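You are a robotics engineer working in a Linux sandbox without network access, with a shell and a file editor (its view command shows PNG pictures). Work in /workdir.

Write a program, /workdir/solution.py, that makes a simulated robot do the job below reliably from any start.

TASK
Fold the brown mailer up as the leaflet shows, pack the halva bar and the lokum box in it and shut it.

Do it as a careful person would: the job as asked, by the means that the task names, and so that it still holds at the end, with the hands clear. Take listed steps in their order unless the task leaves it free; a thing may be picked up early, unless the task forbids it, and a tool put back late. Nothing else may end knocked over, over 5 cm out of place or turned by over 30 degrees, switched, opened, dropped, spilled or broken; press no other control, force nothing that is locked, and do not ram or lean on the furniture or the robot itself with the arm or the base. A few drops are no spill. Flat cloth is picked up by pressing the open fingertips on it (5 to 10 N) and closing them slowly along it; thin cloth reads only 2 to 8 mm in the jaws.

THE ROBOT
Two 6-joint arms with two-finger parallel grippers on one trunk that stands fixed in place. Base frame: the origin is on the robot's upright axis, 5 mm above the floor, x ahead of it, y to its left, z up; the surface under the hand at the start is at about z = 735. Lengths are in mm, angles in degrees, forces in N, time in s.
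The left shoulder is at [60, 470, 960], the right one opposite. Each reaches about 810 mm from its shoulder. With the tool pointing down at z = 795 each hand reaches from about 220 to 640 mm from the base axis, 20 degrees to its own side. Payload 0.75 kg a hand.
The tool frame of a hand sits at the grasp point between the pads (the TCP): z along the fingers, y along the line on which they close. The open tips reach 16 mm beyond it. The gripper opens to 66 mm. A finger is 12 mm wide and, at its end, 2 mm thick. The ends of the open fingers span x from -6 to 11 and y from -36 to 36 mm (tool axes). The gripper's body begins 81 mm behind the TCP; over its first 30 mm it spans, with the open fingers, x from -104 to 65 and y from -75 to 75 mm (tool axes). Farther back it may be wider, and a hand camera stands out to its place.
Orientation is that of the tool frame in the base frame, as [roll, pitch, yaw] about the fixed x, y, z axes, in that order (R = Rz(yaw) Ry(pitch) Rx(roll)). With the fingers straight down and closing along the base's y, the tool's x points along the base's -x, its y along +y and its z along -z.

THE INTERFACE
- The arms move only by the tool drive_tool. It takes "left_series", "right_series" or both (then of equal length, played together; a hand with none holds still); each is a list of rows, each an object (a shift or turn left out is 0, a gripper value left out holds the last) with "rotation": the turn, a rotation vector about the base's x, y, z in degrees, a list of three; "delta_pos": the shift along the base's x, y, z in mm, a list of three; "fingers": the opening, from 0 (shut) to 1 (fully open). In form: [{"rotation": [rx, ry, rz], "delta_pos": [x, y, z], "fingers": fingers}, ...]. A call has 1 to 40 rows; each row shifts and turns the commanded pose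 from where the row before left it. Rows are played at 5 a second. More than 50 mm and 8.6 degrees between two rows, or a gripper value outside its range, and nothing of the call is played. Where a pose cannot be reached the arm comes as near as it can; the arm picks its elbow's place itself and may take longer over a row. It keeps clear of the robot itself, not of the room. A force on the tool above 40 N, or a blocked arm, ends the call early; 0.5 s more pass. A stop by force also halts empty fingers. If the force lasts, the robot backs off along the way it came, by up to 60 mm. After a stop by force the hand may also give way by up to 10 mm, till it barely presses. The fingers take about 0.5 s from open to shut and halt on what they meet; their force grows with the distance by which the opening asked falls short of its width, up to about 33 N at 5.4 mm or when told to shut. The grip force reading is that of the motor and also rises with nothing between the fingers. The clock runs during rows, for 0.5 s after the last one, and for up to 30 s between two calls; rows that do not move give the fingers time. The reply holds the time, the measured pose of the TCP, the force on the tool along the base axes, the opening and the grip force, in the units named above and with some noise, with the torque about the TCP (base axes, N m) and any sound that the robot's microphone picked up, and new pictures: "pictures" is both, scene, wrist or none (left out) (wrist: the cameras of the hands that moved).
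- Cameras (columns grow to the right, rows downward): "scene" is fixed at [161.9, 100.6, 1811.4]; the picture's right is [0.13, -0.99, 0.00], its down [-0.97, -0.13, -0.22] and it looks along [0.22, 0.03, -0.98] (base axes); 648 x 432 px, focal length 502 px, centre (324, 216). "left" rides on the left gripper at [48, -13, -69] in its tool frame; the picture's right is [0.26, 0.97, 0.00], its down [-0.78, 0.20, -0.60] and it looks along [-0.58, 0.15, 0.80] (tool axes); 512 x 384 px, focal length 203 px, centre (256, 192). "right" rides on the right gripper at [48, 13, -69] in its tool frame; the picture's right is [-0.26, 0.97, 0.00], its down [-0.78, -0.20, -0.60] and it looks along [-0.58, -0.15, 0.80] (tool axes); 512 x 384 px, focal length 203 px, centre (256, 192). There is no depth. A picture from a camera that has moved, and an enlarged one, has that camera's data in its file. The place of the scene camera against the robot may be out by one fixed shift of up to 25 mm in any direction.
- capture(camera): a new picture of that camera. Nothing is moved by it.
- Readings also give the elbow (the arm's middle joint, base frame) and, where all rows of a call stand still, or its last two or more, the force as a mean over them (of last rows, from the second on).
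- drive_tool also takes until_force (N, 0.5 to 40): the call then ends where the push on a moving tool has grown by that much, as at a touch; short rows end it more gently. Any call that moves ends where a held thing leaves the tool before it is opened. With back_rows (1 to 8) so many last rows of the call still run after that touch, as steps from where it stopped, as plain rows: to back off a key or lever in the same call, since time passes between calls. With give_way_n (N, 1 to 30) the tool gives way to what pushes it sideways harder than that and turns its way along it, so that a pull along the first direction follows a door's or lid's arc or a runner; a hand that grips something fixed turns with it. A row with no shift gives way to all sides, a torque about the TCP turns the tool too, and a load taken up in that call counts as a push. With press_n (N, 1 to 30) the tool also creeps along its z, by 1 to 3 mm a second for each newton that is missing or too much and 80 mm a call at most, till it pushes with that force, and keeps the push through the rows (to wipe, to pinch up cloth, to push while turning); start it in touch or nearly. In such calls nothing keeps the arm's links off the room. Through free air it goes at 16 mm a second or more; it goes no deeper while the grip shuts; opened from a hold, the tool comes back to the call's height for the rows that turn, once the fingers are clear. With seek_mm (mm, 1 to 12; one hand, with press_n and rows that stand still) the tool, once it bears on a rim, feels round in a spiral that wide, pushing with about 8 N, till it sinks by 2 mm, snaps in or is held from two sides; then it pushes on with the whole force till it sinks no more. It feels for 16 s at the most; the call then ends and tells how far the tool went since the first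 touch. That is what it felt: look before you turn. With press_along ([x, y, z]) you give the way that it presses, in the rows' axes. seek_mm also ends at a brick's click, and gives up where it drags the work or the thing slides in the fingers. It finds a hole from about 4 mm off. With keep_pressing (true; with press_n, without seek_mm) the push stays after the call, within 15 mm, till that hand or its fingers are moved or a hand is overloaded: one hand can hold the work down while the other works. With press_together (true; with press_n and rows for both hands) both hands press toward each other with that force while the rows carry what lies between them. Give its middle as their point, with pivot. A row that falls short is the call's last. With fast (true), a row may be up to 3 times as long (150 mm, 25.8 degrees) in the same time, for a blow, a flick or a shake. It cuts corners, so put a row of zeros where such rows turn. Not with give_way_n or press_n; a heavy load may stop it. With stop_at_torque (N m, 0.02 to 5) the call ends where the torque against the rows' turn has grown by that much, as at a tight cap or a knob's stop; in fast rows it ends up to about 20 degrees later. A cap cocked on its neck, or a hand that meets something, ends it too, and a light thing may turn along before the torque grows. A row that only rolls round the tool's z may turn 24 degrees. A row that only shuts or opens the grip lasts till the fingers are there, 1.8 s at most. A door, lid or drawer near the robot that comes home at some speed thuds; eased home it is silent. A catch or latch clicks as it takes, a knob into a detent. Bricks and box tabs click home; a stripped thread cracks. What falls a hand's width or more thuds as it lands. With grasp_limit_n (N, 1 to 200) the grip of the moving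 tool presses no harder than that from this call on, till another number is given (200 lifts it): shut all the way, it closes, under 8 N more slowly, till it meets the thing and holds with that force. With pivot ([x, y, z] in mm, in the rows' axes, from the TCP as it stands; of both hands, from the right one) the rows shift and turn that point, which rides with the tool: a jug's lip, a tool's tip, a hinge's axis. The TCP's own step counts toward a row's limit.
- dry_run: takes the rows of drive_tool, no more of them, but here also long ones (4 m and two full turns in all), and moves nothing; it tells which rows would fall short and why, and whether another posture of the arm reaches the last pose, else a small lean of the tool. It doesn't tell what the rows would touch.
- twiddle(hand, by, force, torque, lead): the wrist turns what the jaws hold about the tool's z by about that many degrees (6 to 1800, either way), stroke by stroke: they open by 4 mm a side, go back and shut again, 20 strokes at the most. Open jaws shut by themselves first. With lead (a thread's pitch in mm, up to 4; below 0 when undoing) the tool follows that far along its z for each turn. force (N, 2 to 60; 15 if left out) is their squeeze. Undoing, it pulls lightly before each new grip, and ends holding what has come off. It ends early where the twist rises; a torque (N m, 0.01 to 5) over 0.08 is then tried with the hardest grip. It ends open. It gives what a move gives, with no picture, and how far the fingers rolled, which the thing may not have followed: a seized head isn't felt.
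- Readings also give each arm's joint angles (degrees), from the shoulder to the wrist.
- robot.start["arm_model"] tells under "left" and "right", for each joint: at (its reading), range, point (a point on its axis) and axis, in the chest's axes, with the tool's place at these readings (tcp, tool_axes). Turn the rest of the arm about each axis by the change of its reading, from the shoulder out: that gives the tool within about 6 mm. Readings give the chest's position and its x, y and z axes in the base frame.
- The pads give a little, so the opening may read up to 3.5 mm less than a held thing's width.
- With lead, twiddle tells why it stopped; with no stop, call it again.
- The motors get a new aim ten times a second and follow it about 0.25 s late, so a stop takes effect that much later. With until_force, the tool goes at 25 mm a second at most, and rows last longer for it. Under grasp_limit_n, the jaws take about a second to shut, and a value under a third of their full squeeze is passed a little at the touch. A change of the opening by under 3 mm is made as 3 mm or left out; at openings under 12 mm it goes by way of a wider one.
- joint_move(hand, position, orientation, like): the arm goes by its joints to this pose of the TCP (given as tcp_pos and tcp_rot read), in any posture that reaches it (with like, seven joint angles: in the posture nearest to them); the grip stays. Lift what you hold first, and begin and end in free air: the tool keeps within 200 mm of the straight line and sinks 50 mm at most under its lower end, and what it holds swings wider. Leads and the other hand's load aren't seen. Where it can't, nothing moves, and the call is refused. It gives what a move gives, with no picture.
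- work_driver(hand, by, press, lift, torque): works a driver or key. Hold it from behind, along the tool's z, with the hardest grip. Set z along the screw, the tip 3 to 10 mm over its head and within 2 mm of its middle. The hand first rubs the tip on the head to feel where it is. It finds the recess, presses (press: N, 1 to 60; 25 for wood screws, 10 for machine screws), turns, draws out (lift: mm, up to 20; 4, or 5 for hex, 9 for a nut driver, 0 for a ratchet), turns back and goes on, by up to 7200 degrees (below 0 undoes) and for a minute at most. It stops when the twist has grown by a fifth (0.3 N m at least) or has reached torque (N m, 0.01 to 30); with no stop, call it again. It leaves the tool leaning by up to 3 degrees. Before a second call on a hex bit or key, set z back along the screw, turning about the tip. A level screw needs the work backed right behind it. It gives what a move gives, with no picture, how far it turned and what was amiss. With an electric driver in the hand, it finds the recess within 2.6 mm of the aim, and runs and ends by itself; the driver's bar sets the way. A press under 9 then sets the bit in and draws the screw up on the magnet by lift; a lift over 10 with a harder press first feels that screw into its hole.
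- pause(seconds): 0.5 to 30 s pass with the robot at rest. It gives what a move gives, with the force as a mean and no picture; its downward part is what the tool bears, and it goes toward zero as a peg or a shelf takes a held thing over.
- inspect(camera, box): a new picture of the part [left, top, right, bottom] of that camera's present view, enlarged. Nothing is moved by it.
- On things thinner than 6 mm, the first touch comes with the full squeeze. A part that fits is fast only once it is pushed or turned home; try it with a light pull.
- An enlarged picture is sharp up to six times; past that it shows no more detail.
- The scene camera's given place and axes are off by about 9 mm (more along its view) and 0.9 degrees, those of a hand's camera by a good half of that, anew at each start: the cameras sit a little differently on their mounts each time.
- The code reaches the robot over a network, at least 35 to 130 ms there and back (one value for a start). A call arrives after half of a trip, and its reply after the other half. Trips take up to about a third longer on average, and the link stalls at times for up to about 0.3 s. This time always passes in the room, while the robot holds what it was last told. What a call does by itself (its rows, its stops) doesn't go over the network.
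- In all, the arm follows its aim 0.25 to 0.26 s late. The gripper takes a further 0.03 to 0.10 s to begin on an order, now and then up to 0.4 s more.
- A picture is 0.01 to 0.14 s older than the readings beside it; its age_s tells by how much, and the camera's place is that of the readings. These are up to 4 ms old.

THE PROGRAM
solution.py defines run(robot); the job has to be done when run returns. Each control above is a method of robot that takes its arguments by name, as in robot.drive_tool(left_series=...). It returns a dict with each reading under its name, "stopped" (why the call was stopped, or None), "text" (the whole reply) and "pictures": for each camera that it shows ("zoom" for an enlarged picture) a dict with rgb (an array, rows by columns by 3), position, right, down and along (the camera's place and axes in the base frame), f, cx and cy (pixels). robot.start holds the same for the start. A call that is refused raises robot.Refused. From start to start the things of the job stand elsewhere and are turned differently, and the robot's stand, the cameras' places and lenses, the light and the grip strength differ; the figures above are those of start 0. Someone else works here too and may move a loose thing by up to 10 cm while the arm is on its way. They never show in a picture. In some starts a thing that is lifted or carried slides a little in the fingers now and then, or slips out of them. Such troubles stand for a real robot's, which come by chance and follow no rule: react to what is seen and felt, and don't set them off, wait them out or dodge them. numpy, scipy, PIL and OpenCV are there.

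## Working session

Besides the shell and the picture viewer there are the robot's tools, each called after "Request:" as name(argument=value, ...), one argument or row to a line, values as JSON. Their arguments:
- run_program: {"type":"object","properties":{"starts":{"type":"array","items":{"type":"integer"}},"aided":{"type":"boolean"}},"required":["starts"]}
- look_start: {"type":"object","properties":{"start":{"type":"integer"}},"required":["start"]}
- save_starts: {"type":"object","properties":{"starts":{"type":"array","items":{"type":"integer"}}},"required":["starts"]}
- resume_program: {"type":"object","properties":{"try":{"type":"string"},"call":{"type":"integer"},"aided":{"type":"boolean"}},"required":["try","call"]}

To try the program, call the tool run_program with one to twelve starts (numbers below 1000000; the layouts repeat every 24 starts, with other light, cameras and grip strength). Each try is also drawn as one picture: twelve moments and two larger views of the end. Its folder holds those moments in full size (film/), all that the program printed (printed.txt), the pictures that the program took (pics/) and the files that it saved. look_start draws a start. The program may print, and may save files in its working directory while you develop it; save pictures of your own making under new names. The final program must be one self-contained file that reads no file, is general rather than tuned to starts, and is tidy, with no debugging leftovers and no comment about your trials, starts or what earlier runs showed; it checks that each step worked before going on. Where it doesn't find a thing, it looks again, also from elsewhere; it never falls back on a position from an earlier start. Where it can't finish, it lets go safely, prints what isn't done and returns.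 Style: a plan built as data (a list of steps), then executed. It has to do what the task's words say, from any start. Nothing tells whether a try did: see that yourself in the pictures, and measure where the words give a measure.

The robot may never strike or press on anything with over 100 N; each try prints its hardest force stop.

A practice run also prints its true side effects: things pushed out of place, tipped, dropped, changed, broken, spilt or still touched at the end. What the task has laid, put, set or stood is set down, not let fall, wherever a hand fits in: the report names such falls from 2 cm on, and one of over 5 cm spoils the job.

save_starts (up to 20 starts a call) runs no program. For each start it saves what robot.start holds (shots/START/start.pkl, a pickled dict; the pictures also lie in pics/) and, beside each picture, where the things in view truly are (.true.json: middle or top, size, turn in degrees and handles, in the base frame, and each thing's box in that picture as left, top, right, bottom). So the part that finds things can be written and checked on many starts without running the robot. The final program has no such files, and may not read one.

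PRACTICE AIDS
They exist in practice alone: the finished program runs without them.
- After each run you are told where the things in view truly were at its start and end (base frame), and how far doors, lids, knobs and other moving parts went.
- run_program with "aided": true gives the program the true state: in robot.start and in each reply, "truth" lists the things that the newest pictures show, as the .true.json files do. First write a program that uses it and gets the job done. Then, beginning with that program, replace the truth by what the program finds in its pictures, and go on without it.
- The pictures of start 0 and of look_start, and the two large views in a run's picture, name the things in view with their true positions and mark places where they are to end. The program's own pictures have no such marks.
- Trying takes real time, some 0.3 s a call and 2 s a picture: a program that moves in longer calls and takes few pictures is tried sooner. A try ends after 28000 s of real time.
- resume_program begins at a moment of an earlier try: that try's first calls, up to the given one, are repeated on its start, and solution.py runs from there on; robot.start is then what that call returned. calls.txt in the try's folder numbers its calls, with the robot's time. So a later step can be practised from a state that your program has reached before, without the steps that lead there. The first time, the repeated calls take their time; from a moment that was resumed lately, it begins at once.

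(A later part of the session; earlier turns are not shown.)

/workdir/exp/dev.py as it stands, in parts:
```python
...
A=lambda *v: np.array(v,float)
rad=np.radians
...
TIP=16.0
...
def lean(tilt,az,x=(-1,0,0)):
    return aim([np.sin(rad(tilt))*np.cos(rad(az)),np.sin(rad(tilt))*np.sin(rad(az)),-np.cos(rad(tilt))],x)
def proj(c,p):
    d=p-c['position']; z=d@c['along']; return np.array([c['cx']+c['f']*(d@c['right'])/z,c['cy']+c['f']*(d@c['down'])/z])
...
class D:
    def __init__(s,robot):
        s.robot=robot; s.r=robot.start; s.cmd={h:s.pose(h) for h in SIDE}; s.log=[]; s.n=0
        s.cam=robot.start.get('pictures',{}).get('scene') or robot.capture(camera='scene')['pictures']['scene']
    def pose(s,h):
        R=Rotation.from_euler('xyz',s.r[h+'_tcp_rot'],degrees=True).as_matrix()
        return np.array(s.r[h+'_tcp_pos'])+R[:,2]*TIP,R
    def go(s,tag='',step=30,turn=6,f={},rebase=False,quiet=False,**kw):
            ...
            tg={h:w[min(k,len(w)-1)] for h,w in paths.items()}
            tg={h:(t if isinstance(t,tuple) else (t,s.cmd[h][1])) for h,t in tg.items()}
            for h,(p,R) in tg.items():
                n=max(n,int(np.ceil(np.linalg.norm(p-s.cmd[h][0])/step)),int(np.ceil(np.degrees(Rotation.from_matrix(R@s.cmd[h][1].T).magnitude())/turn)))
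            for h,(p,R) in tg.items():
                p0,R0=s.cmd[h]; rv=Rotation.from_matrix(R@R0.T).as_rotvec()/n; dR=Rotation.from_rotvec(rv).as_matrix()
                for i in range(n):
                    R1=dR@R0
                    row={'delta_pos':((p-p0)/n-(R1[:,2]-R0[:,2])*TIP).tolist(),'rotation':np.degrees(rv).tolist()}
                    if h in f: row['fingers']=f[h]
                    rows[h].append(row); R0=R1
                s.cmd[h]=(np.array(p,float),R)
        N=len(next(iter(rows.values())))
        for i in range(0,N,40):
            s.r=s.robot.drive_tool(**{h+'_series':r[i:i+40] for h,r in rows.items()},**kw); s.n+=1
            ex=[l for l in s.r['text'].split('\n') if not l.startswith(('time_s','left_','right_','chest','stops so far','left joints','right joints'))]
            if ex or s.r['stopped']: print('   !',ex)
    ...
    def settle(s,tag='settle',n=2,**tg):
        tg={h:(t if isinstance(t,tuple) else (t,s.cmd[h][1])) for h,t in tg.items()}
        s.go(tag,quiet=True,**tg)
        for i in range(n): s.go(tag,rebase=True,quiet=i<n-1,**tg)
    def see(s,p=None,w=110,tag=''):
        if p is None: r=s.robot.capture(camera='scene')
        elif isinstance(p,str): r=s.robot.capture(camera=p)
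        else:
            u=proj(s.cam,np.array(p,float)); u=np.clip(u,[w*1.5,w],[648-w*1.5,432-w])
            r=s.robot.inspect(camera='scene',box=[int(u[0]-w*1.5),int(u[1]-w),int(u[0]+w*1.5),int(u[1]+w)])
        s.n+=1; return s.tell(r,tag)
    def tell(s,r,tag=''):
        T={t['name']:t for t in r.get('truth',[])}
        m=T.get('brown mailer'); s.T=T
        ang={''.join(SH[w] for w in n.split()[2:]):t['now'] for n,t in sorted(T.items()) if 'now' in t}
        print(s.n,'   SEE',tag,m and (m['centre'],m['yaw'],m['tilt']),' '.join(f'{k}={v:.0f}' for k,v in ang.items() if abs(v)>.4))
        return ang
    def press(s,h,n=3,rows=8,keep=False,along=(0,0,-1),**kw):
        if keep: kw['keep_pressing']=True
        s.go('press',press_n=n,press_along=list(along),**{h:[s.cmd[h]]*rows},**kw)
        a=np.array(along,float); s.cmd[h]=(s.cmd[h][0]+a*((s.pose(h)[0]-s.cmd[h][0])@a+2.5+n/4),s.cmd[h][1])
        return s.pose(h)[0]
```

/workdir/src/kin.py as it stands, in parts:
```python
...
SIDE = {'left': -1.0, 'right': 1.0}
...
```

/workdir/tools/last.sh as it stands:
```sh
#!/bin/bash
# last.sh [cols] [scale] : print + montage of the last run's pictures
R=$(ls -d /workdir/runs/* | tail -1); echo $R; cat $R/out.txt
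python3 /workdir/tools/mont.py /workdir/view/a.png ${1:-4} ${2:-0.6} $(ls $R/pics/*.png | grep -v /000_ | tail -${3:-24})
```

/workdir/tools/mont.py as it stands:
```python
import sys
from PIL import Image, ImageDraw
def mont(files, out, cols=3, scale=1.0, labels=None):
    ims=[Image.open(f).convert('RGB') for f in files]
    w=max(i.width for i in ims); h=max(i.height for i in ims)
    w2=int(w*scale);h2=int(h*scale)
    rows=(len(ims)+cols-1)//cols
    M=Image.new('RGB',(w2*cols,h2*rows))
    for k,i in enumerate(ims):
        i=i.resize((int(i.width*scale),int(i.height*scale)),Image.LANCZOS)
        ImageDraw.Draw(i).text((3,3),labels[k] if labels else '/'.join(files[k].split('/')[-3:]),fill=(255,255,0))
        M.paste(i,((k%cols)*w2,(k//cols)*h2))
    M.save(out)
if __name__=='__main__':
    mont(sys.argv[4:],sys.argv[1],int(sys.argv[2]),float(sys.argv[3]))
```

Request:
run_program(
  starts=[16],
  aided=true,
)

```text
start 16: the program ran to its end; ended at 44 s after 35 calls; force stops 0; side effects: sweet box is still touched; picture: runs/008_start16/film.png
truly, at the start (base frame, mm): brown mailer middle [293.0, -2.0, 738.0], turned -90.0 degrees; halva bar middle [266.0, 358.0, 745.0], turned -101.0 degrees; brown mailer inside top [297.0, -2.0, 739.0], turned -90.0 degrees; lokum box middle [466.0, -291.0, 746.0], turned -17.0 degrees; brown mailer right back ear middle [382.0, -123.0, 738.0], turned to 0.0 degrees (shut 90.0, open 0.0); brown mailer right outer wall middle [293.0, -131.0, 738.0], turned to -0.0 degrees (shut 90.0, open 0.0); brown mailer right wall top middle [294.0, -165.0, 738.0], turned to 0.0 degrees (shut 90.0, open 0.0); brown mailer right inner wall middle [294.0, -199.0, 738.0], turned to 0.0 degrees (shut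 90.0, open 0.0); brown mailer back wall middle [382.0, -2.0, 738.0], turned to -0.0 degrees (shut 90.0, open 0.0); brown mailer right front ear middle [205.0, -124.0, 738.0], turned to -0.0 degrees (shut 90.0, open 0.0); brown mailer right lid wing middle [472.0, -111.0, 738.0], turned to 0.0 degrees (shut 90.0, open 0.0); brown mailer lid middle [470.0, -2.0, 738.0], turned to -0.0 degrees (shut 90.0, open 0.0); brown mailer front wall middle [204.0, -3.0, 738.0], turned to 0.0 degrees (shut 90.0, open 0.0); brown mailer left back ear middle [380.0, 119.0, 738.0], turned to 0.0 degrees (shut 90.0, open 0.0); brown mailer left outer wall middle [292.0, 127.0, 738.0], turned to -0.0 degrees (shut 90.0, open 0.0); brown mailer left wall top middle [292.0, 160.0, 738.0], turned to 0.0 degrees (shut 90.0, open 0.0)
truly, at the end (base frame, mm): brown mailer middle [299.0, 5.0, 738.0], turned -90.0 degrees; halva bar middle [270.0, 354.0, 745.0], turned -101.0 degrees; brown mailer inside top [303.0, 5.0, 739.0], turned -90.0 degrees; lokum box middle [466.0, -291.0, 746.0], turned -17.0 degrees; brown mailer right outer wall middle [299.0, -124.0, 738.0], turned to 0.0 degrees (shut 90.0, open 0.0); brown mailer left inner wall middle [299.0, 202.0, 738.0], turned to -0.0 degrees (shut 90.0, open 0.0); brown mailer right back ear middle [387.0, -116.0, 738.0], turned to 0.0 degrees (shut 90.0, open 0.0); brown mailer right wall top middle [299.0, -157.0, 738.0], turned to -0.0 degrees (shut 90.0, open 0.0); brown mailer back wall middle [389.0, 5.0, 738.0], turned to 0.0 degrees (shut 90.0, open 0.0); brown mailer right front ear middle [211.0, -116.0, 738.0], turned to 0.0 degrees (shut 90.0, open 0.0); brown mailer left wall top middle [299.0, 168.0, 738.0], turned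 to -0.0 degrees (shut 90.0, open 0.0); brown mailer front wall middle [210.0, 6.0, 738.0], turned to 0.0 degrees (shut 90.0, open 0.0); brown mailer right inner wall middle [299.0, -191.0, 738.0], turned to -0.0 degrees (shut 90.0, open 0.0); brown mailer left outer wall middle [299.0, 134.0, 738.0], turned to 0.0 degrees (shut 90.0, open 0.0); brown mailer left back ear middle [387.0, 126.0, 738.0], turned to 0.0 degrees (shut 90.0, open 0.0); brown mailer left front ear middle [211.0, 127.0, 738.0], turned to 0.0 degrees (shut 90.0, open 0.0)
truly, parts that move: brown mailer right back ear turns from 90 (shut) to 0 (open) degrees: 0 at the start, 0 to 0 on the way, 0 at the end; brown mailer right outer wall turns from 90 (shut) to 0 (open) degrees: -0 at the start, -0 to -0 on the way, 0 at the end; brown mailer right wall top turns from 90 (shut) to 0 (open) degrees: 0 at the start, 0 to 0 on the way, -0 at the end; brown mailer right inner wall turns from 90 (shut) to 0 (open) degrees: 0 at the start, 0 to 0 on the way, -0 at the end; brown mailer back wall turns from 90 (shut) to 0 (open) degrees: -0 at the start, -0 to -0 on the way, 0 at the end; brown mailer right front ear turns from 90 (shut) to 0 (open) degrees: -0 at the start, -0 to -0 on the way, 0 at the end; brown mailer right lid wing turns from 90 (shut) to 0 (open) degrees: 0 at the start, 0 to 0 on the way, 0 at the end; brown mailer lid turns from 90 (shut) to 0 (open) degrees: -0 at the start, -0 to -0 on the way, -0 at the end
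```

```bash
cd /workdir; tools/last.sh
```

```text
/workdir/runs/008_start16
1  l [292.4 248.5 787.8] e[-0.6 -1.5  6.8] F[1.4, -0.6, 2.9] w0.0 r [291.5 -48.8 788.7] e[-1.5  1.2  7.7] F[0.2, 1.4, 2.7] w0.0
3 settle l [291.6 250.4 749. ] e[-1.4  0.4  1. ] F[-5.1, 1.1, 4.3] w0.0 r [290.4 -51.6 745.9] e[-2.6 -1.6 -2.1] F[-4.5, -4.4, 3.8] w0.0
4 press r [294.6 -44.2 734.5] e[  1.6   5.8 -13.5] F[-4.6, -5.9, 14.5] w0.0
5 dn l [292.7 250.5 744.5] e[-0.3  0.5  0.5] F[-4.0, 0.1, 4.8] w0.0
6 dn l [293.3 251.  741.3] e[ 0.3  1.  -0.7] F[-4.7, 1.0, 5.4] w0.0
7 dn l [293.1 251.4 739.9] e[ 0.1  1.4 -0.1] F[-4.3, 0.2, 4.3] w0.0
8 dn l [293.3 251.5 737.9] e[ 0.3  1.5 -0.1] F[-4.1, -0.8, 5.1] w0.0
9 dn l [293.1 251.6 736. ] e[ 0.1  1.6 -0. ] F[-2.8, 0.3, 5.1] w0.0
10 dn l [292.4 251.9 733.7] e[-0.6  1.9 -0.3] F[-4.2, 1.0, 5.0] w0.0
11 dn l [293.1 252.  732.2] e[0.1 2.  0.2] F[-3.5, 2.2, 8.3] w0.0
12 dn l [294.2 251.7 732.4] e[1.2 1.7 2.4] F[-4.4, 2.9, 15.9] w0.0
13 l in l [294.  243.6 732.4] e[1.  3.6 0.4] F[-3.8, 3.3, 3.9] w0.0
14 l in l [294.5 236.1 732.7] e[1.5 4.1 0.7] F[-4.1, 3.3, 4.6] w0.0
15 l in l [294.1 230.9 732.5] e[1.1 4.9 0.5] F[-5.2, 3.9, 4.4] w0.0
16 l in l [295.1 230.1 731.4] e[ 2.1  8.1 -0.6] F[-5.6, 6.7, 5.8] w0.0
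17 l in l [297.7 230.1 731.2] e[ 4.7 12.1 -0.8] F[-4.9, 11.2, 10.3] w0.0
18 l in l [301.  229.4 730.7] e[ 8.  15.4 -1.3] F[-6.4, 16.2, 15.6] w0.0
19    SEE  ([298.0, 5.0, 738.0], -90.0, 0) 
20    SEE  ([298.0, 5.0, 738.0], -90.0, 0) 
21 arc l [291.4 219.  736.7] e[-1.6  5.3 -7.3] F[-2.5, 1.9, -4.9] w0.0
22    SEE  ([298.0, 5.0, 738.0], -90.0, 0) 
23 arc l [293.5 217.4 746.1] e[ 0.5  4.5 -5.7] F[0.9, 1.0, -5.9] w0.0
24    SEE  ([298.0, 5.0, 738.0], -90.0, 0) 
25 arc l [295.2 215.2 758.4] e[ 2.2  4.6 -5.2] F[1.6, 1.0, -6.8] w0.0
26    SEE  ([298.0, 5.0, 738.0], -90.0, 0) 
27 arc l [293.8 211.3 768.9] e[ 0.8  4.1 -6.1] F[-0.6, 1.4, -5.4] w0.0
28    SEE  ([299.0, 5.0, 738.0], -90.0, 0) 
29 arc l [293.1 204.2 786.4] e[ 0.1  5.5 -6.6] F[-2.3, 3.1, -4.3] w0.0
30    SEE  ([299.0, 5.0, 738.0], -90.0, 0) 
31    SEE  ([299.0, 5.0, 738.0], -90.0, 0) 
32 out l [296.  229.3 808.4] e[ 3.  -0.6 -2.6] F[4.6, -4.3, -6.1] w0.0
33    SEE  ([299.0, 5.0, 738.0], -90.0, 0) 
34    SEE  ([299.0, 5.0, 738.0], -90.0, 0) 
```

View /workdir/view/a.png

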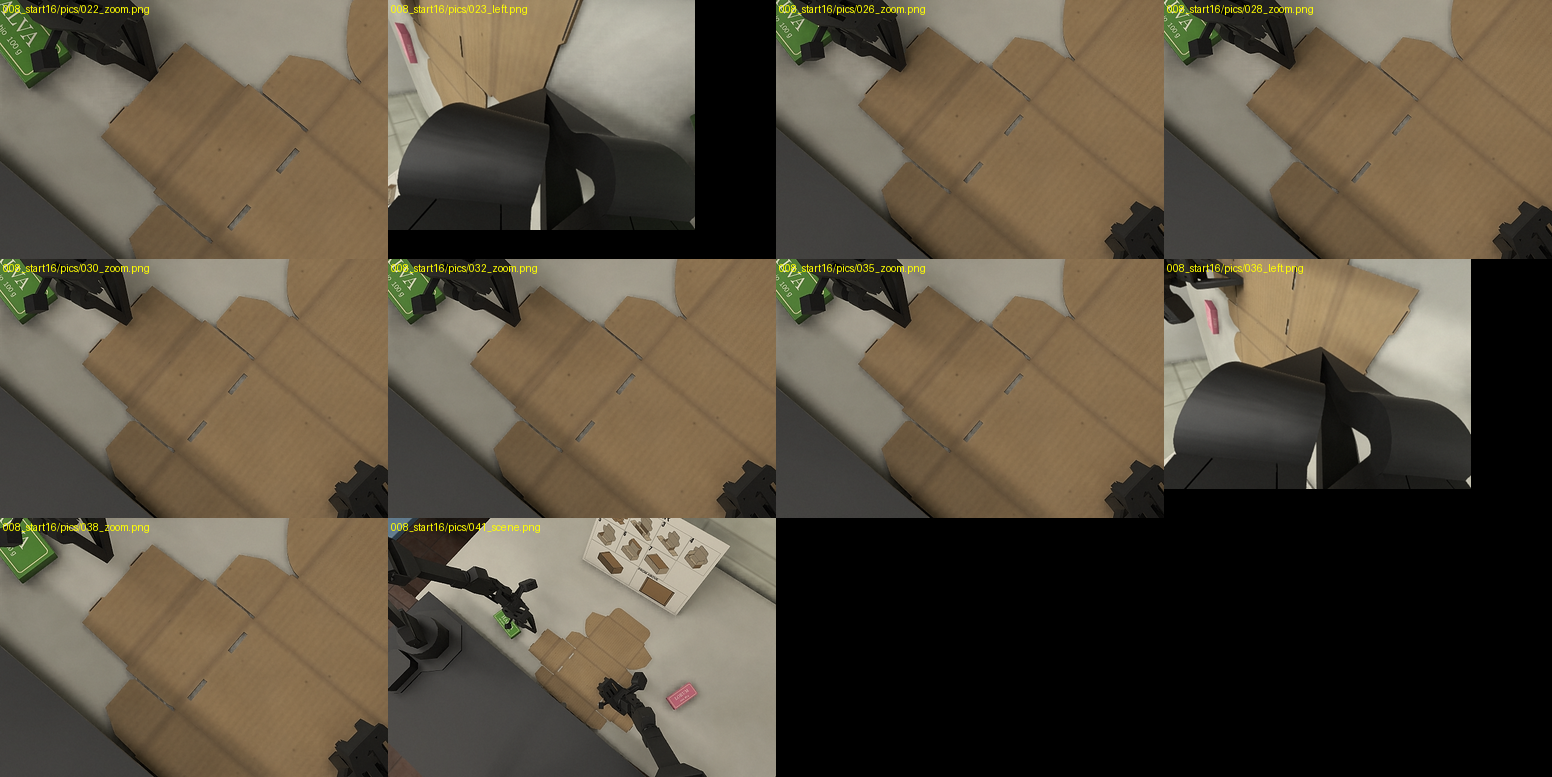

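```bash
cd /workdir; python3 - <<'E'
s=open('exp/dev.py').read()
s=s.replace("s.robot=robot; s.r=robot.start;","s.robot=robot; s.r=robot.start; s.tip={h:A(0,0,16) for h in SIDE};")
s=s.replace("+R[:,2]*TIP,R","+R@s.tip[h],R").replace("(R1[:,2]-R0[:,2])*TIP","(R1-R0)@s.tip[h]")
s+='''    def settip(s,h,t):
        p,R=s.cmd[h]; s.cmd[h]=(p+R@(t-s.tip[h]),R); s.tip[h]=t
'''
open('exp/dev.py','w').write(s)
E
cat > exp/e2.py <<'E'
def run(robot):
    d=D(robot); Z=736.
    RL=lean(25,-90)
    d.go(left=(A(293,40,Z+45),RL),right=(A(293,-250,Z+95),lean(10,90)),f={'left':0,'right':.5})
    d.settle(left=(A(293,40,Z+12),RL),n=1)
    d.press('left',15,10,True); d.see()
    c=d.T['brown mailer']['centre']
    d.settip('right',A(0,-16.5,16))
    for tilt in (5,20,35,50):
        d.settle(right=(A(c[0],c[1]-245,Z+10),lean(tilt,90)),n=1)
        z0=d.press('right',7,10)[2]
        for y in (-232,-226,-222,-218,-214,-210):
            d.go('in',right=A(c[0],c[1]+y,z0-2),step=3)
            if d.r['right_ft_force'][1]<-12: break
        d.see('right')
        arc=lambda a,r: A(c[0],c[1]-98-r*np.cos(rad(a)),z0+r*np.sin(rad(a)))
        for a in (3,6,12):
            d.go('arc',right=arc(a,-y-98),step=2); d.see([293,-170,740],50)
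        d.go('out',right=arc(12,150),step=3); d.see([293,-170,740],50)
E
cat src/kin.py exp/dev.py exp/e2.py > solution.py
```

```text
(no output)
```

Request:
run_program(
  starts=[16],
  aided=true,
)

```text
start 16: the program ran to its end; ended at 81 s after 72 calls; force stops 0; side effects: sweet box is still touched; picture: runs/009_start16/film.png
truly, at the start (base frame, mm): brown mailer middle [293.0, -2.0, 738.0], turned -90.0 degrees; halva bar middle [266.0, 358.0, 745.0], turned -101.0 degrees; brown mailer inside top [297.0, -2.0, 739.0], turned -90.0 degrees; lokum box middle [466.0, -291.0, 746.0], turned -17.0 degrees; brown mailer right back ear middle [382.0, -123.0, 738.0], turned to 0.0 degrees (shut 90.0, open 0.0); brown mailer right outer wall middle [293.0, -131.0, 738.0], turned to -0.0 degrees (shut 90.0, open 0.0); brown mailer right wall top middle [294.0, -165.0, 738.0], turned to 0.0 degrees (shut 90.0, open 0.0); brown mailer right inner wall middle [294.0, -199.0, 738.0], turned to 0.0 degrees (shut 90.0, open 0.0); brown mailer back wall middle [382.0, -2.0, 738.0], turned to -0.0 degrees (shut 90.0, open 0.0); brown mailer right front ear middle [205.0, -124.0, 738.0], turned to -0.0 degrees (shut 90.0, open 0.0); brown mailer right lid wing middle [472.0, -111.0, 738.0], turned to 0.0 degrees (shut 90.0, open 0.0); brown mailer lid middle [470.0, -2.0, 738.0], turned to -0.0 degrees (shut 90.0, open 0.0); brown mailer front wall middle [204.0, -3.0, 738.0], turned to 0.0 degrees (shut 90.0, open 0.0); brown mailer left back ear middle [380.0, 119.0, 738.0], turned to 0.0 degrees (shut 90.0, open 0.0); brown mailer left outer wall middle [292.0, 127.0, 738.0], turned to -0.0 degrees (shut 90.0, open 0.0); brown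 mailer left wall top middle [292.0, 160.0, 738.0], turned to 0.0 degrees (shut 90.0, open 0.0)
truly, at the end (base frame, mm): brown mailer middle [297.0, -6.0, 738.0], turned -89.0 degrees; halva bar middle [266.0, 358.0, 745.0], turned -101.0 degrees; brown mailer inside top [301.0, -6.0, 739.0], turned -89.0 degrees; lokum box middle [466.0, -291.0, 746.0], turned -17.0 degrees; brown mailer left outer wall middle [295.0, 123.0, 738.0], turned to 0.0 degrees (shut 90.0, open 0.0); brown mailer right inner wall middle [300.0, -203.0, 738.0], turned to 0.1 degrees (shut 90.0, open 0.0); brown mailer back wall middle [387.0, -5.0, 738.0], turned to 0.0 degrees (shut 90.0, open 0.0); brown mailer right wall top middle [300.0, -169.0, 738.0], turned to -0.0 degrees (shut 90.0, open 0.0); brown mailer left back ear middle [383.0, 116.0, 738.0], turned to 0.0 degrees (shut 90.0, open 0.0); brown mailer left wall top middle [294.0, 156.0, 738.0], turned to -0.0 degrees (shut 90.0, open 0.0); brown mailer front wall middle [208.0, -8.0, 738.0], turned to 0.0 degrees (shut 90.0, open 0.0); brown mailer left front ear middle [207.0, 113.0, 738.0], turned to 0.0 degrees (shut 90.0, open 0.0); brown mailer right outer wall middle [299.0, -135.0, 738.0], turned to 0.1 degrees (shut 90.0, open 0.0); brown mailer left inner wall middle [294.0, 190.0, 738.0], turned to -0.0 degrees (shut 90.0, open 0.0); brown mailer right back ear middle [387.0, -126.0, 738.0], turned to 0.0 degrees (shut 90.0, open 0.0); brown mailer right front ear middle [211.0, -129.0, 738.0], turned to 0.0 degrees (shut 90.0, open 0.0)
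truly, parts that move: brown mailer right back ear turns from 90 (shut) to 0 (open) degrees: 0 at the start, 0 to 0 on the way, 0 at the end; brown mailer right outer wall turns from 90 (shut) to 0 (open) degrees: -0 at the start, -0 to 3.2 on the way, 0.1 at the end; brown mailer right wall top turns from 90 (shut) to 0 (open) degrees: 0 at the start, 0 to 8.2 on the way, -0 at the end; brown mailer right inner wall turns from 90 (shut) to 0 (open) degrees: 0 at the start, 0 to 8.3 on the way, 0.1 at the end; brown mailer back wall turns from 90 (shut) to 0 (open) degrees: -0 at the start, -0 to -0 on the way, 0 at the end; brown mailer right front ear turns from 90 (shut) to 0 (open) degrees: -0 at the start, -0 to -0 on the way, 0 at the end; brown mailer right lid wing turns from 90 (shut) to 0 (open) degrees: 0 at the start, 0 to 0 on the way, 0 at the end; brown mailer lid turns from 90 (shut) to 0 (open) degrees: -0 at the start, -0 to -0 on the way, 0 at the end
```

```bash
cd /workdir; tools/last.sh 5 0.55
```

```text
/workdir/runs/009_start16
1  l [288.4  39.  785.5] e[-4.6 -1.   4.5] F[-0.2, -1.8, 2.9] w0.0 r [ 292.2 -248.9  835.6] e[-0.8  1.1  4.6] F[4.6, 5.0, -2.7] w33.0
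3 settle l [291.8  42.  746.9] e[-1.2  2.  -1.1] F[-2.4, 0.3, 3.3] w0.0
4 press l [292.9  39.1 734.1] e[ -0.1  -0.9 -13.9] F[-5.1, 5.9, 15.5] w0.0
5    SEE  ([295.0, -7.0, 738.0], -90.0, 0) 
7 settle r [ 294.6 -253.   744.8] e[-0.4 -1.  -1.2] F[-3.6, -3.1, 3.1] w33.0
8 press r [ 294.7 -252.4  735.1] e[ -0.3  -0.4 -10.9] F[-4.7, -5.3, 12.0] w33.5
9 in r [ 296.1 -246.4  735.1] e[ 1.1 -7.4  2. ] F[-1.5, -10.0, 8.7] w33.5
10 in r [ 295.3 -234.4  735.4] e[ 0.3 -1.4  2.3] F[-3.1, -3.8, 3.5] w33.0
11 in r [ 295.6 -228.8  735.1] e[0.6 0.2 2. ] F[-2.2, -5.5, 2.3] w33.0
12 in r [ 295.7 -228.2  735.2] e[ 0.7 -3.2  2.1] F[-3.3, -6.7, 4.7] w33.2
13 in r [ 295.8 -228.   735.2] e[ 0.8 -7.   2. ] F[-5.7, -10.6, 9.1] w33.8
14 in r [ 296.3 -228.   735.1] e[  1.3 -11.    1.9] F[-6.3, -14.2, 11.6] w34.0
15    SEE  ([295.0, -7.0, 738.0], -90.0, 0) 
16 arc r [ 296.2 -227.6  736.1] e[  1.2 -10.8  -4.9] F[1.2, -5.9, -3.8] w33.8
17    SEE  ([295.0, -7.0, 738.0], -90.0, 0) 
18 arc r [ 296.  -227.7  739.3] e[  1.  -11.3  -7.5] F[2.2, -6.7, -6.6] w33.8
19    SEE  ([295.0, -7.0, 738.0], -90.0, 0) RoW=2
20 arc r [ 296.2 -226.8  751. ] e[  1.2 -12.3  -7.5] F[2.2, -6.7, -6.1] w33.8
21    SEE  ([295.0, -7.0, 738.0], -90.0, 0) RiW=4 RoW=3 RWt=4
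22 out r [ 294.  -248.   764.5] e[-1.   3.8 -1.8] F[3.8, 5.3, -4.0] w33.0
23    SEE  ([295.0, -7.0, 738.0], -90.0, 0) RiW=1
25 settle r [ 294.6 -250.7  747.7] e[-0.4  1.3  1.7] F[0.5, 1.8, 1.9] w33.0
26 press r [ 294.  -252.2  734.2] e[ -1.   -0.2 -11.8] F[0.5, 1.4, 0.5] w32.2
27 in r [ 292.1 -246.4  734.9] e[-2.9 -7.4  2.7] F[-3.4, -4.1, 0.1] w33.0
28 in r [ 292.  -238.9  734.7] e[-3.  -5.9  2.5] F[-2.3, -4.2, 3.0] w33.0
29 in r [ 292.2 -234.9  735.6] e[-2.8 -5.9  3.4] F[-3.8, -4.3, 2.3] w33.0
30 in r [ 293.2 -231.1  735.6] e[-1.8 -6.1  3.4] F[-3.8, -4.7, 3.4] w33.0
31 in r [ 293.2 -230.5  734.8] e[-1.8 -9.5  2.6] F[-4.1, -7.8, 3.2] w33.5
32 in r [ 293.5 -230.1  734.6] e[ -1.5 -13.1   2.5] F[-7.0, -12.9, 8.9] w33.8
33    SEE  ([296.0, -7.0, 738.0], -90.0, 0) 
34 arc r [ 293.8 -230.2  736.6] e[ -1.2 -13.3  -3.4] F[0.7, -5.4, -5.2] w33.5
35    SEE  ([296.0, -7.0, 738.0], -90.0, 0) RoW=1
36 arc r [ 293.9 -230.   741.2] e[ -1.1 -13.7  -4.7] F[0.7, -6.6, -5.8] w33.5
37    SEE  ([296.0, -7.0, 738.0], -90.0, 0) RiW=1 RoW=2 RWt=1
38 arc r [ 294.3 -228.6  752.7] e[ -0.7 -14.   -4.8] F[1.1, -6.3, -6.2] w33.8
39    SEE  ([296.0, -7.0, 738.0], -90.0, 0) RiW=5 RoW=3 RWt=5
40 out r [ 291.5 -252.2  765.6] e[-3.5 -0.5  0.2] F[4.2, 5.0, -4.2] w33.0
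41    SEE  ([296.0, -7.0, 738.0], -90.0, 0) 
43 settle r [ 291.3 -253.2  745.2] e[-3.7 -1.2 -0.8] F[-2.4, 0.4, 2.8] w33.0
44 press r [ 291.1 -253.3  733.2] e[ -3.9  -1.3 -12.8] F[-2.4, -2.1, 7.6] w33.0
45 in r [ 291.9 -253.   733. ] e[ -3.1 -14.    1.8] F[-10.1, -17.3, 17.7] w33.0
46    SEE  ([296.0, -7.0, 738.0], -90.0, 0) 
47 arc r [ 289.5 -243.2  738.6] e[-5.5 -4.3 -1.7] F[0.5, 0.4, -5.2] w33.0
48    SEE  ([296.0, -7.0, 738.0], -90.0, 0) 
49 arc r [ 289.9 -243.3  744.9] e[-5.1 -5.  -2.3] F[0.2, 0.7, -5.6] w33.0
50    SEE  ([296.0, -7.0, 738.0], -90.0, 0) 
51 arc r [ 290.9 -241.4  758.8] e[-4.1 -5.3 -2.3] F[0.6, -0.8, -5.4] w33.0
52    SEE  ([296.0, -7.0, 738.0], -90.0, 0) 
53 out r [ 292.3 -251.4  764.8] e[-2.7  0.3  0.5] F[4.2, 3.3, -5.5] w33.0
54    SEE  ([296.0, -7.0, 738.0], -90.0, 0) 
56 settle r [ 292.4 -252.8  745.5] e[-2.6 -0.8 -0.5] F[-0.8, 0.9, 4.1] w33.0
57 press r [ 291.3 -254.   732.9] e[ -3.7  -2.  -13.1] F[-4.2, -2.0, 7.2] w32.2
58 in r [ 292.5 -243.   733.6] e[-2.5 -4.   2.7] F[-3.3, -1.5, 1.9] w33.0
59 in r [ 293.1 -237.3  733.7] e[-1.9 -4.3  2.8] F[-3.4, -2.2, 3.6] w33.0
60 in r [ 292.7 -234.2  733.8] e[-2.3 -5.2  2.9] F[-2.5, -3.2, 2.3] w33.0
61 in r [ 293.4 -229.7  733.9] e[-1.6 -4.7  3. ] F[-3.3, -4.2, 4.3] w33.0
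62 in r [ 293.5 -229.3  733.5] e[-1.5 -8.3  2.6] F[-6.1, -8.7, 8.6] w33.0
63 in r [ 294.  -229.2  733.3] e[ -1.  -12.2   2.4] F[-6.1, -15.8, 10.6] w33.0
64    SEE  ([296.0, -7.0, 738.0], -90.0, 0) 
65 arc r [ 294.1 -229.3  733.8] e[ -0.9 -12.4  -5. ] F[-1.4, -7.7, -6.9] w33.5
66    SEE  ([296.0, -7.0, 738.0], -90.0, 0) 
67 arc r [ 295. -229.  739.] e[  0.  -12.6  -5.6] F[-0.8, -8.7, -7.4] w33.8
68    SEE  ([296.0, -7.0, 738.0], -89.0, 0) RiW=2 RWt=2
69 arc r [ 297.8 -225.9  751.3] e[  2.8 -11.3  -4.9] F[2.7, -7.4, -6.7] w33.5
70    SEE  ([297.0, -6.0, 738.0], -89.0, 0) RiW=8 RWt=8
71 out r [ 293.7 -254.3  763.5] e[-1.3 -2.6 -0.6] F[3.0, 1.4, -7.0] w33.0
72    SEE  ([297.0, -6.0, 738.0], -89.0, 0) 
```

View /workdir/view/a.png

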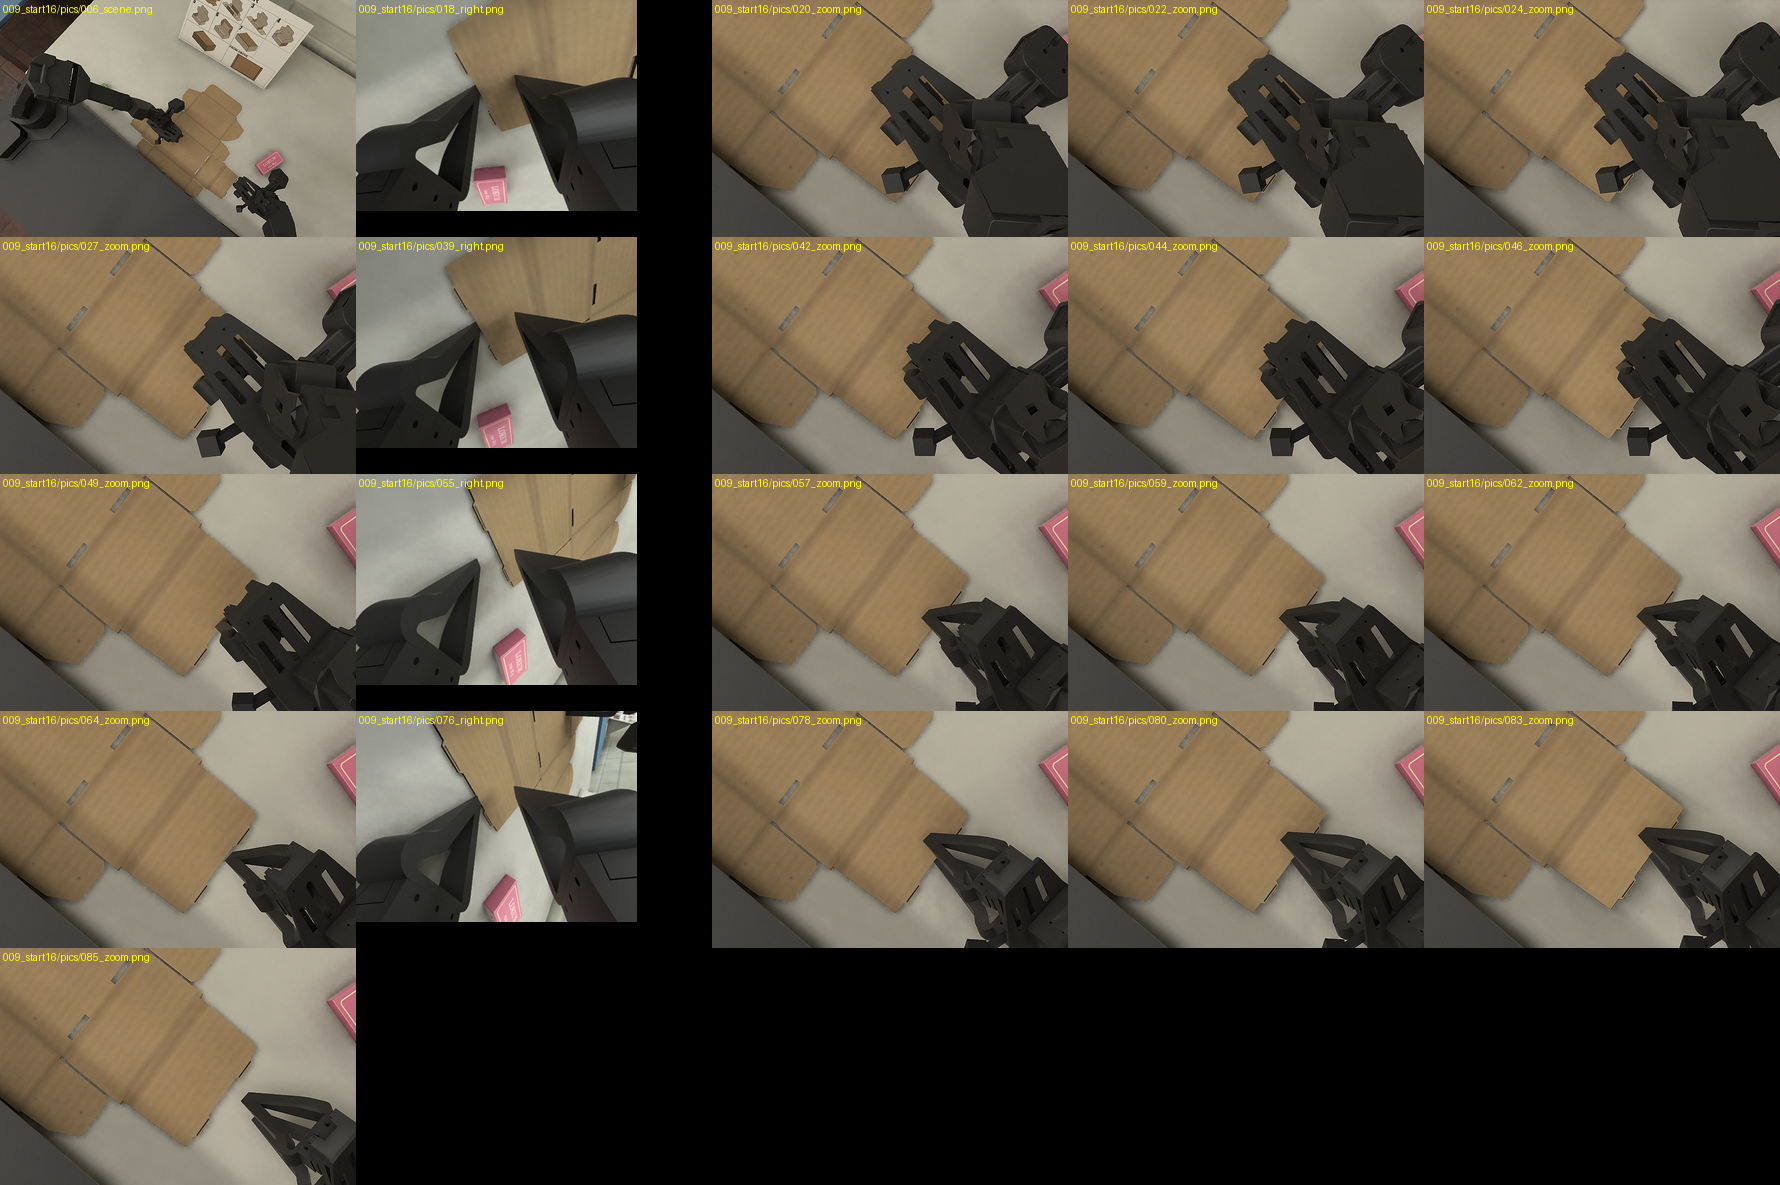

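```bash
cd /workdir; cat > exp/e2.py <<'E'
def run(robot):
    d=D(robot); Z=736.
    RL=lean(25,-90)
    d.go(left=(A(380,50,Z+45),RL),right=(A(380,-180,Z+95),lean(25,90)),f={'left':0,'right':.4},quiet=True)
    d.settle(left=(A(380,50,Z+12),RL),n=1)
    d.press('left',15,10,True); d.see()
    c=d.T['brown mailer']['centre']; X=c[0]+85; H=c[1]-95
    d.settip('right',A(0,-13.2,16))
    arc=lambda a,r: A(X,H+2-r*np.cos(rad(a)),z0+r*np.sin(rad(a)))
    for top in (20,35,50):
        d.settle(right=(A(X,H-66,Z+10),lean(25,90)),n=1)
        z0=d.press('right',7,10,quiet=True)[2]
        d.go('in',right=arc(0,42)-[0,0,1.5],step=2)
        d.go('arc',right=[arc(a,42)+[0,0,4] for a in np.arange(0,top+1,5)],step=2); d.see('right',tag='held')
        d.go('out',right=arc(top,80),step=3); an=d.see('right',tag='free')
        if an['RbE']>12: break
    robot.pause(seconds=10); d.see('right',tag='10s')
    d.settip('right',A(0,0,16))
    for top in (45,70,95,120,145):
        a0=max(an['RbE']-20,4)
        d.go(right=(arc(a0,75),lean(25,90)),f={'right':0},quiet=True)
        d.settle(right=arc(a0,48),n=1)
        d.go('arc',right=[(arc(a,48),lean(min(max(25,a-60),60),90)) for a in np.arange(a0,top+1,5)],step=6); d.see('right',tag='held')
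        d.go('back',right=[(arc(a,48),lean(min(max(25,a-60),60),90)) for a in np.arange(top,max(top-70,8),-5)],step=6,quiet=True); an=d.see('right',tag='free')
        robot.pause(seconds=10); d.see('right',tag='10s')
    robot.pause(seconds=30); d.see('right',tag='40s')
    robot.pause(seconds=30); d.see('right',tag='70s')
E
cat src/kin.py exp/dev.py exp/e2.py > solution.py
```

```text
(no output)
```

Request:
run_program(
  starts=[16],
  aided=true,
)

```text
start 16: the program ran to its end; ended at 232 s after 80 calls; force stops 0; side effects: sweet box back is still touched; picture: runs/010_start16/film.png
truly, at the start (base frame, mm): brown mailer middle [293.0, -2.0, 738.0], turned -90.0 degrees; halva bar middle [266.0, 358.0, 745.0], turned -101.0 degrees; brown mailer inside top [297.0, -2.0, 739.0], turned -90.0 degrees; lokum box middle [466.0, -291.0, 746.0], turned -17.0 degrees; brown mailer right back ear middle [382.0, -123.0, 738.0], turned to 0.0 degrees (shut 90.0, open 0.0); brown mailer right outer wall middle [293.0, -131.0, 738.0], turned to -0.0 degrees (shut 90.0, open 0.0); brown mailer right wall top middle [294.0, -165.0, 738.0], turned to 0.0 degrees (shut 90.0, open 0.0); brown mailer right inner wall middle [294.0, -199.0, 738.0], turned to 0.0 degrees (shut 90.0, open 0.0); brown mailer back wall middle [382.0, -2.0, 738.0], turned to -0.0 degrees (shut 90.0, open 0.0); brown mailer right front ear middle [205.0, -124.0, 738.0], turned to -0.0 degrees (shut 90.0, open 0.0); brown mailer right lid wing middle [472.0, -111.0, 738.0], turned to 0.0 degrees (shut 90.0, open 0.0); brown mailer lid middle [470.0, -2.0, 738.0], turned to -0.0 degrees (shut 90.0, open 0.0); brown mailer front wall middle [204.0, -3.0, 738.0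], turned to 0.0 degrees (shut 90.0, open 0.0); brown mailer left back ear middle [380.0, 119.0, 738.0], turned to 0.0 degrees (shut 90.0, open 0.0); brown mailer left outer wall middle [292.0, 127.0, 738.0], turned to -0.0 degrees (shut 90.0, open 0.0); brown mailer left wall top middle [292.0, 160.0, 738.0], turned to 0.0 degrees (shut 90.0, open 0.0)
truly, at the end (base frame, mm): brown mailer middle [300.0, -10.0, 738.0], turned -89.0 degrees; halva bar middle [266.0, 358.0, 745.0], turned -101.0 degrees; brown mailer inside top [304.0, -10.0, 739.0], turned -89.0 degrees; lokum box middle [466.0, -291.0, 746.0], turned -17.0 degrees; brown mailer right back ear middle [389.0, -130.0, 738.0], turned to 0.0 degrees (shut 90.0, open 0.0); brown mailer left back ear middle [387.0, 112.0, 738.0], turned to 0.0 degrees (shut 90.0, open 0.0); brown mailer back wall middle [390.0, -9.0, 738.0], turned to -0.0 degrees (shut 90.0, open 0.0); brown mailer left lid wing middle [478.0, 101.0, 738.0], turned to 0.1 degrees (shut 90.0, open 0.0); brown mailer right outer wall middle [301.0, -139.0, 738.0], turned to 0.0 degrees (shut 90.0, open 0.0); brown mailer right lid wing middle [480.0, -118.0, 738.0], turned to 0.0 degrees (shut 90.0, open 0.0); brown mailer lid middle [478.0, -8.0, 738.0], turned to 0.0 degrees (shut 90.0, open 0.0); brown mailer right wall top middle [302.0, -173.0, 738.0], turned to -0.0 degrees (shut 90.0, open 0.0); brown mailer left outer wall middle [299.0, 119.0, 738.0], turned to 0.0 degrees (shut 90.0, open 0.0); brown mailer right inner wall middle [302.0, -206.0, 738.0], turned to -0.0 degrees (shut 90.0, open 0.0); brown mailer left wall top middle [299.0, 153.0, 738.0], turned to -0.0 degrees (shut 90.0, open 0.0); brown mailer left inner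 wall middle [298.0, 186.0, 738.0], turned to 0.0 degrees (shut 90.0, open 0.0)
truly, parts that move: brown mailer right back ear turns from 90 (shut) to 0 (open) degrees: 0 at the start, 0 to 6.7 on the way, 0 at the end; brown mailer right outer wall turns from 90 (shut) to 0 (open) degrees: -0 at the start, -0 to -0 on the way, 0 at the end; brown mailer right wall top turns from 90 (shut) to 0 (open) degrees: 0 at the start, 0 to 0 on the way, -0 at the end; brown mailer right inner wall turns from 90 (shut) to 0 (open) degrees: 0 at the start, 0 to 0 on the way, -0 at the end; brown mailer back wall turns from 90 (shut) to 0 (open) degrees: -0 at the start, -0 to -0 on the way, -0 at the end; brown mailer right front ear turns from 90 (shut) to 0 (open) degrees: -0 at the start, -0 to -0 on the way, -0 at the end; brown mailer right lid wing turns from 90 (shut) to 0 (open) degrees: 0 at the start, 0 to 0 on the way, 0 at the end; brown mailer lid turns from 90 (shut) to 0 (open) degrees: -0 at the start, -0 to -0 on the way, 0 at the end
```

```bash
cd /workdir; tools/last.sh 6 0.4
```

```text
/workdir/runs/010_start16
3 settle l [379.3  50.7 748. ] e[-0.7  0.7  0. ] F[-8.0, 5.9, 3.5] w0.0
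4 press l [383.9  44.3 733.5] e[  3.9  -5.7 -14.5] F[-7.5, 6.5, 16.9] w0.0
5    SEE  ([298.0, -9.0, 738.0], -90.0, 0) 
7 settle r [ 382.5 -169.8  745.1] e[-0.5  0.2 -0.9] F[-5.3, -3.5, 3.0] w26.0
9 in r [ 388.9 -155.2  733.7] e[  5.9 -11.2   1.9] F[-6.8, -13.1, 6.6] w27.0
10 arc r [ 385.3 -154.9  741.4] e[  2.3 -13.4 -10.1] F[0.0, -5.7, -5.3] w26.8
11    SEE held ([298.0, -9.0, 738.0], -90.0, 0) RbE=7
12 out r [ 381.1 -171.4  757.4] e[-1.9  5.8 -3.1] F[6.0, 5.8, -5.3] w26.0
13    SEE free ([298.0, -9.0, 738.0], -90.0, 0) 
15 settle r [ 381.7 -169.4  746. ] e[-1.3  0.6  0. ] F[-5.8, -3.4, 3.0] w26.0
17 in r [ 385.6 -154.8  735.2] e[  2.6 -10.8   3.5] F[-8.7, -13.6, 8.4] w26.8
18 arc r [ 379.6 -140.4  753.1] e[-3.4 -4.  -8.1] F[0.0, -0.6, -6.1] w26.0
19    SEE held ([299.0, -9.0, 738.0], -89.0, 0) 
20 out r [ 380.8 -161.4  776.2] e[-2.2  6.1 -2.8] F[6.4, 5.5, -5.2] w26.0
21    SEE free ([299.0, -9.0, 738.0], -89.0, 0) 
23 settle r [ 384.1 -170.7  746.1] e[ 1.1 -0.7  0.1] F[0.7, 0.8, 2.7] w26.0
25 in r [ 387.6 -156.5  733.6] e[  4.6 -12.5   2. ] F[-6.0, -8.6, 5.3] w26.2
26 arc r [ 379.4 -139.1  758.5] e[ -3.6 -10.1 -10.8] F[0.1, 0.1, -5.8] w26.0
27    SEE held ([300.0, -10.0, 738.0], -89.0, 0) RbE=1
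28 out r [ 382.  -154.4  787.6] e[-1.  -1.  -6.8] F[5.2, 5.2, -4.7] w26.0
29    SEE free ([300.0, -10.0, 738.0], -89.0, 0) RbE=1
30    SEE 10s ([300.0, -10.0, 738.0], -89.0, 0) RbE=1
33 settle r [ 384.6 -150.3  735.6] e[ 1.6 -0.4 -0.9] F[-5.5, -5.6, 4.2] w0.0
34 arc r [ 381.  -139.   756.4] e[ -2.   -2.5 -10.1] F[-0.3, -0.3, -5.7] w0.0
35    SEE held ([300.0, -10.0, 738.0], -89.0, 0) 
37    SEE free ([300.0, -10.0, 738.0], -89.0, 0) 
38    SEE 10s ([300.0, -10.0, 738.0], -89.0, 0) 
41 settle r [ 383.4 -148.8  735.8] e[ 0.4  1.1 -0.7] F[-5.1, -4.2, 2.8] w0.0
42 arc r [ 381.9 -120.3  769. ] e[-1.1 -1.1 -8.9] F[-0.6, -1.1, -4.5] w0.0
43    SEE held ([300.0, -10.0, 738.0], -89.0, 0) 
45    SEE free ([300.0, -10.0, 738.0], -89.0, 0) 
46    SEE 10s ([300.0, -10.0, 738.0], -89.0, 0) 
49 settle r [ 383.9 -145.3  738.4] e[0.9 4.6 1.9] F[-0.2, 0.6, 3.4] w0.0
50 arc r [384.6 -94.6 783. ] e[1.6 4.  1.9] F[0.5, 1.2, 3.3] w0.0
51    SEE held ([300.0, -10.0, 738.0], -89.0, 0) 
53    SEE free ([300.0, -10.0, 738.0], -89.0, 0) 
54    SEE 10s ([300.0, -10.0, 738.0], -89.0, 0) 
57 settle r [ 383.5 -148.9  736.5] e[0.5 0.9 0. ] F[-5.9, -4.8, 3.2] w0.0
58 arc r [387.6 -74.  777.3] e[4.6 4.7 2.2] F[1.7, 1.8, 3.0] w0.0
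59    SEE held ([300.0, -10.0, 738.0], -89.0, 0) 
61    SEE free ([300.0, -10.0, 738.0], -89.0, 0) 
62    SEE 10s ([300.0, -10.0, 738.0], -89.0, 0) 
65 settle r [ 388.7 -147.1  738.8] e[5.7 2.8 2.3] F[2.3, 1.5, 1.9] w0.0
66 arc r [386.2 -65.5 760. ] e[ 3.2 -2.3 -1.4] F[-3.9, -3.9, 5.9] w0.0
67    SEE held ([300.0, -10.0, 738.0], -89.0, 0) 
69    SEE free ([300.0, -10.0, 738.0], -89.0, 0) 
70    SEE 10s ([300.0, -10.0, 738.0], -89.0, 0) 
71    SEE 40s ([300.0, -10.0, 738.0], -89.0, 0) 
72    SEE 70s ([300.0, -10.0, 738.0], -89.0, 0) 
```

View /workdir/view/a.png

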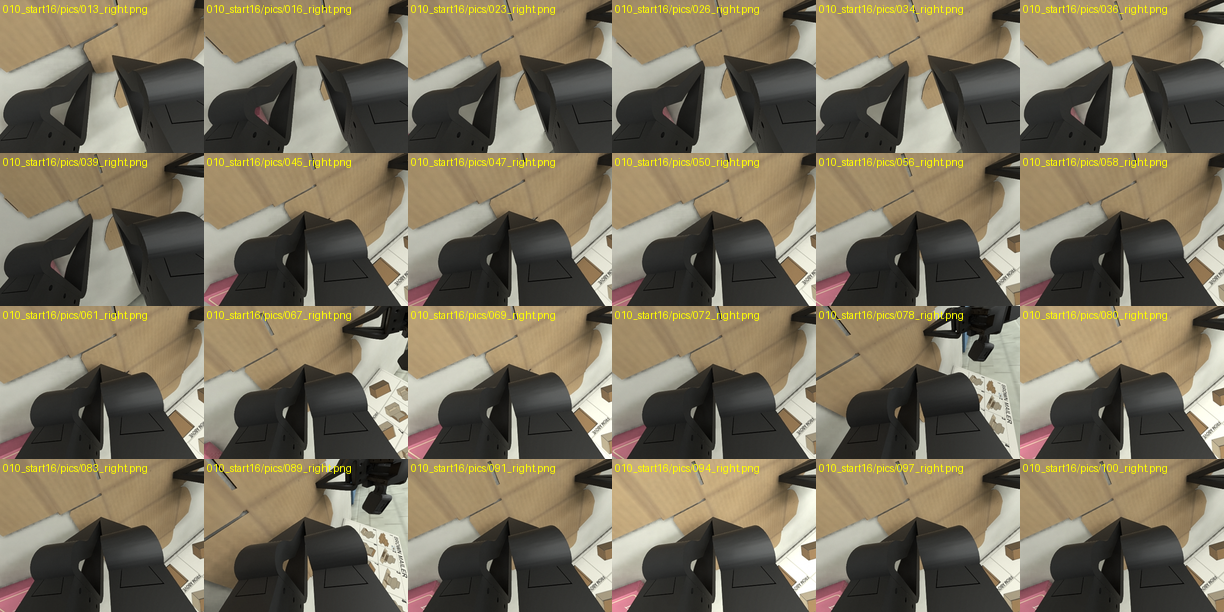

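```bash
cd /workdir; cat >> exp/dev.py <<'E'
    def tipview(s,h,w=32,tag=''):
        sg=SIDE[h]; c=dict(position=A(48,13*sg,-69),right=A(-.26*sg,.97,0),down=A(-.78,-.2*sg,-.6),along=A(-.58,-.15*sg,.8),f=203.4,cx=256,cy=192)
        u=proj(c,s.tip[h]+[6,0,0])
        r=s.robot.inspect(camera=h,box=[int(u[0]-w*4/3),int(u[1]-w),int(u[0]+w*4/3),int(u[1]+w)]); s.n+=1
        return s.tell(r,tag)
E
cat > exp/e2.py <<'E'
def run(robot):
    d=D(robot); Z=736.
    d.see()
    c=d.T['brown mailer']['centre']; X=c[0]+85; H=c[1]-95
    d.settip('right',A(0,-13.2,16))
    for tilt in (8,25):
        d.settle(right=(A(X,H-64,Z+10),lean(tilt,90)),n=1)
        p=d.press('right',7,10)
        d.tipview('right')
        d.go('in',right=[d.cmd['right'][0]+[0,20,0]],step=2,press_n=5,press_along=[0,0,-1])
        d.tipview('right')
        for a in (0,4,8,12,16,22,28,34):
            d.go('arc',right=d.cmd['right'][0]+(4 if a<16 else 5.5)*A(0,np.sin(rad(a)),np.cos(rad(a))),step=1,press_n=10,press_along=[0,np.cos(rad(a)),-np.sin(rad(a))])
            an=d.tipview('right')
            if a>4 and an['RbE']<1: break
        d.go('out',right=d.pose('right')[0]+[0,-25,10],rebase=True); d.see('right')
E
cat src/kin.py exp/dev.py exp/e2.py > solution.py
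```

```text
(no output)
```

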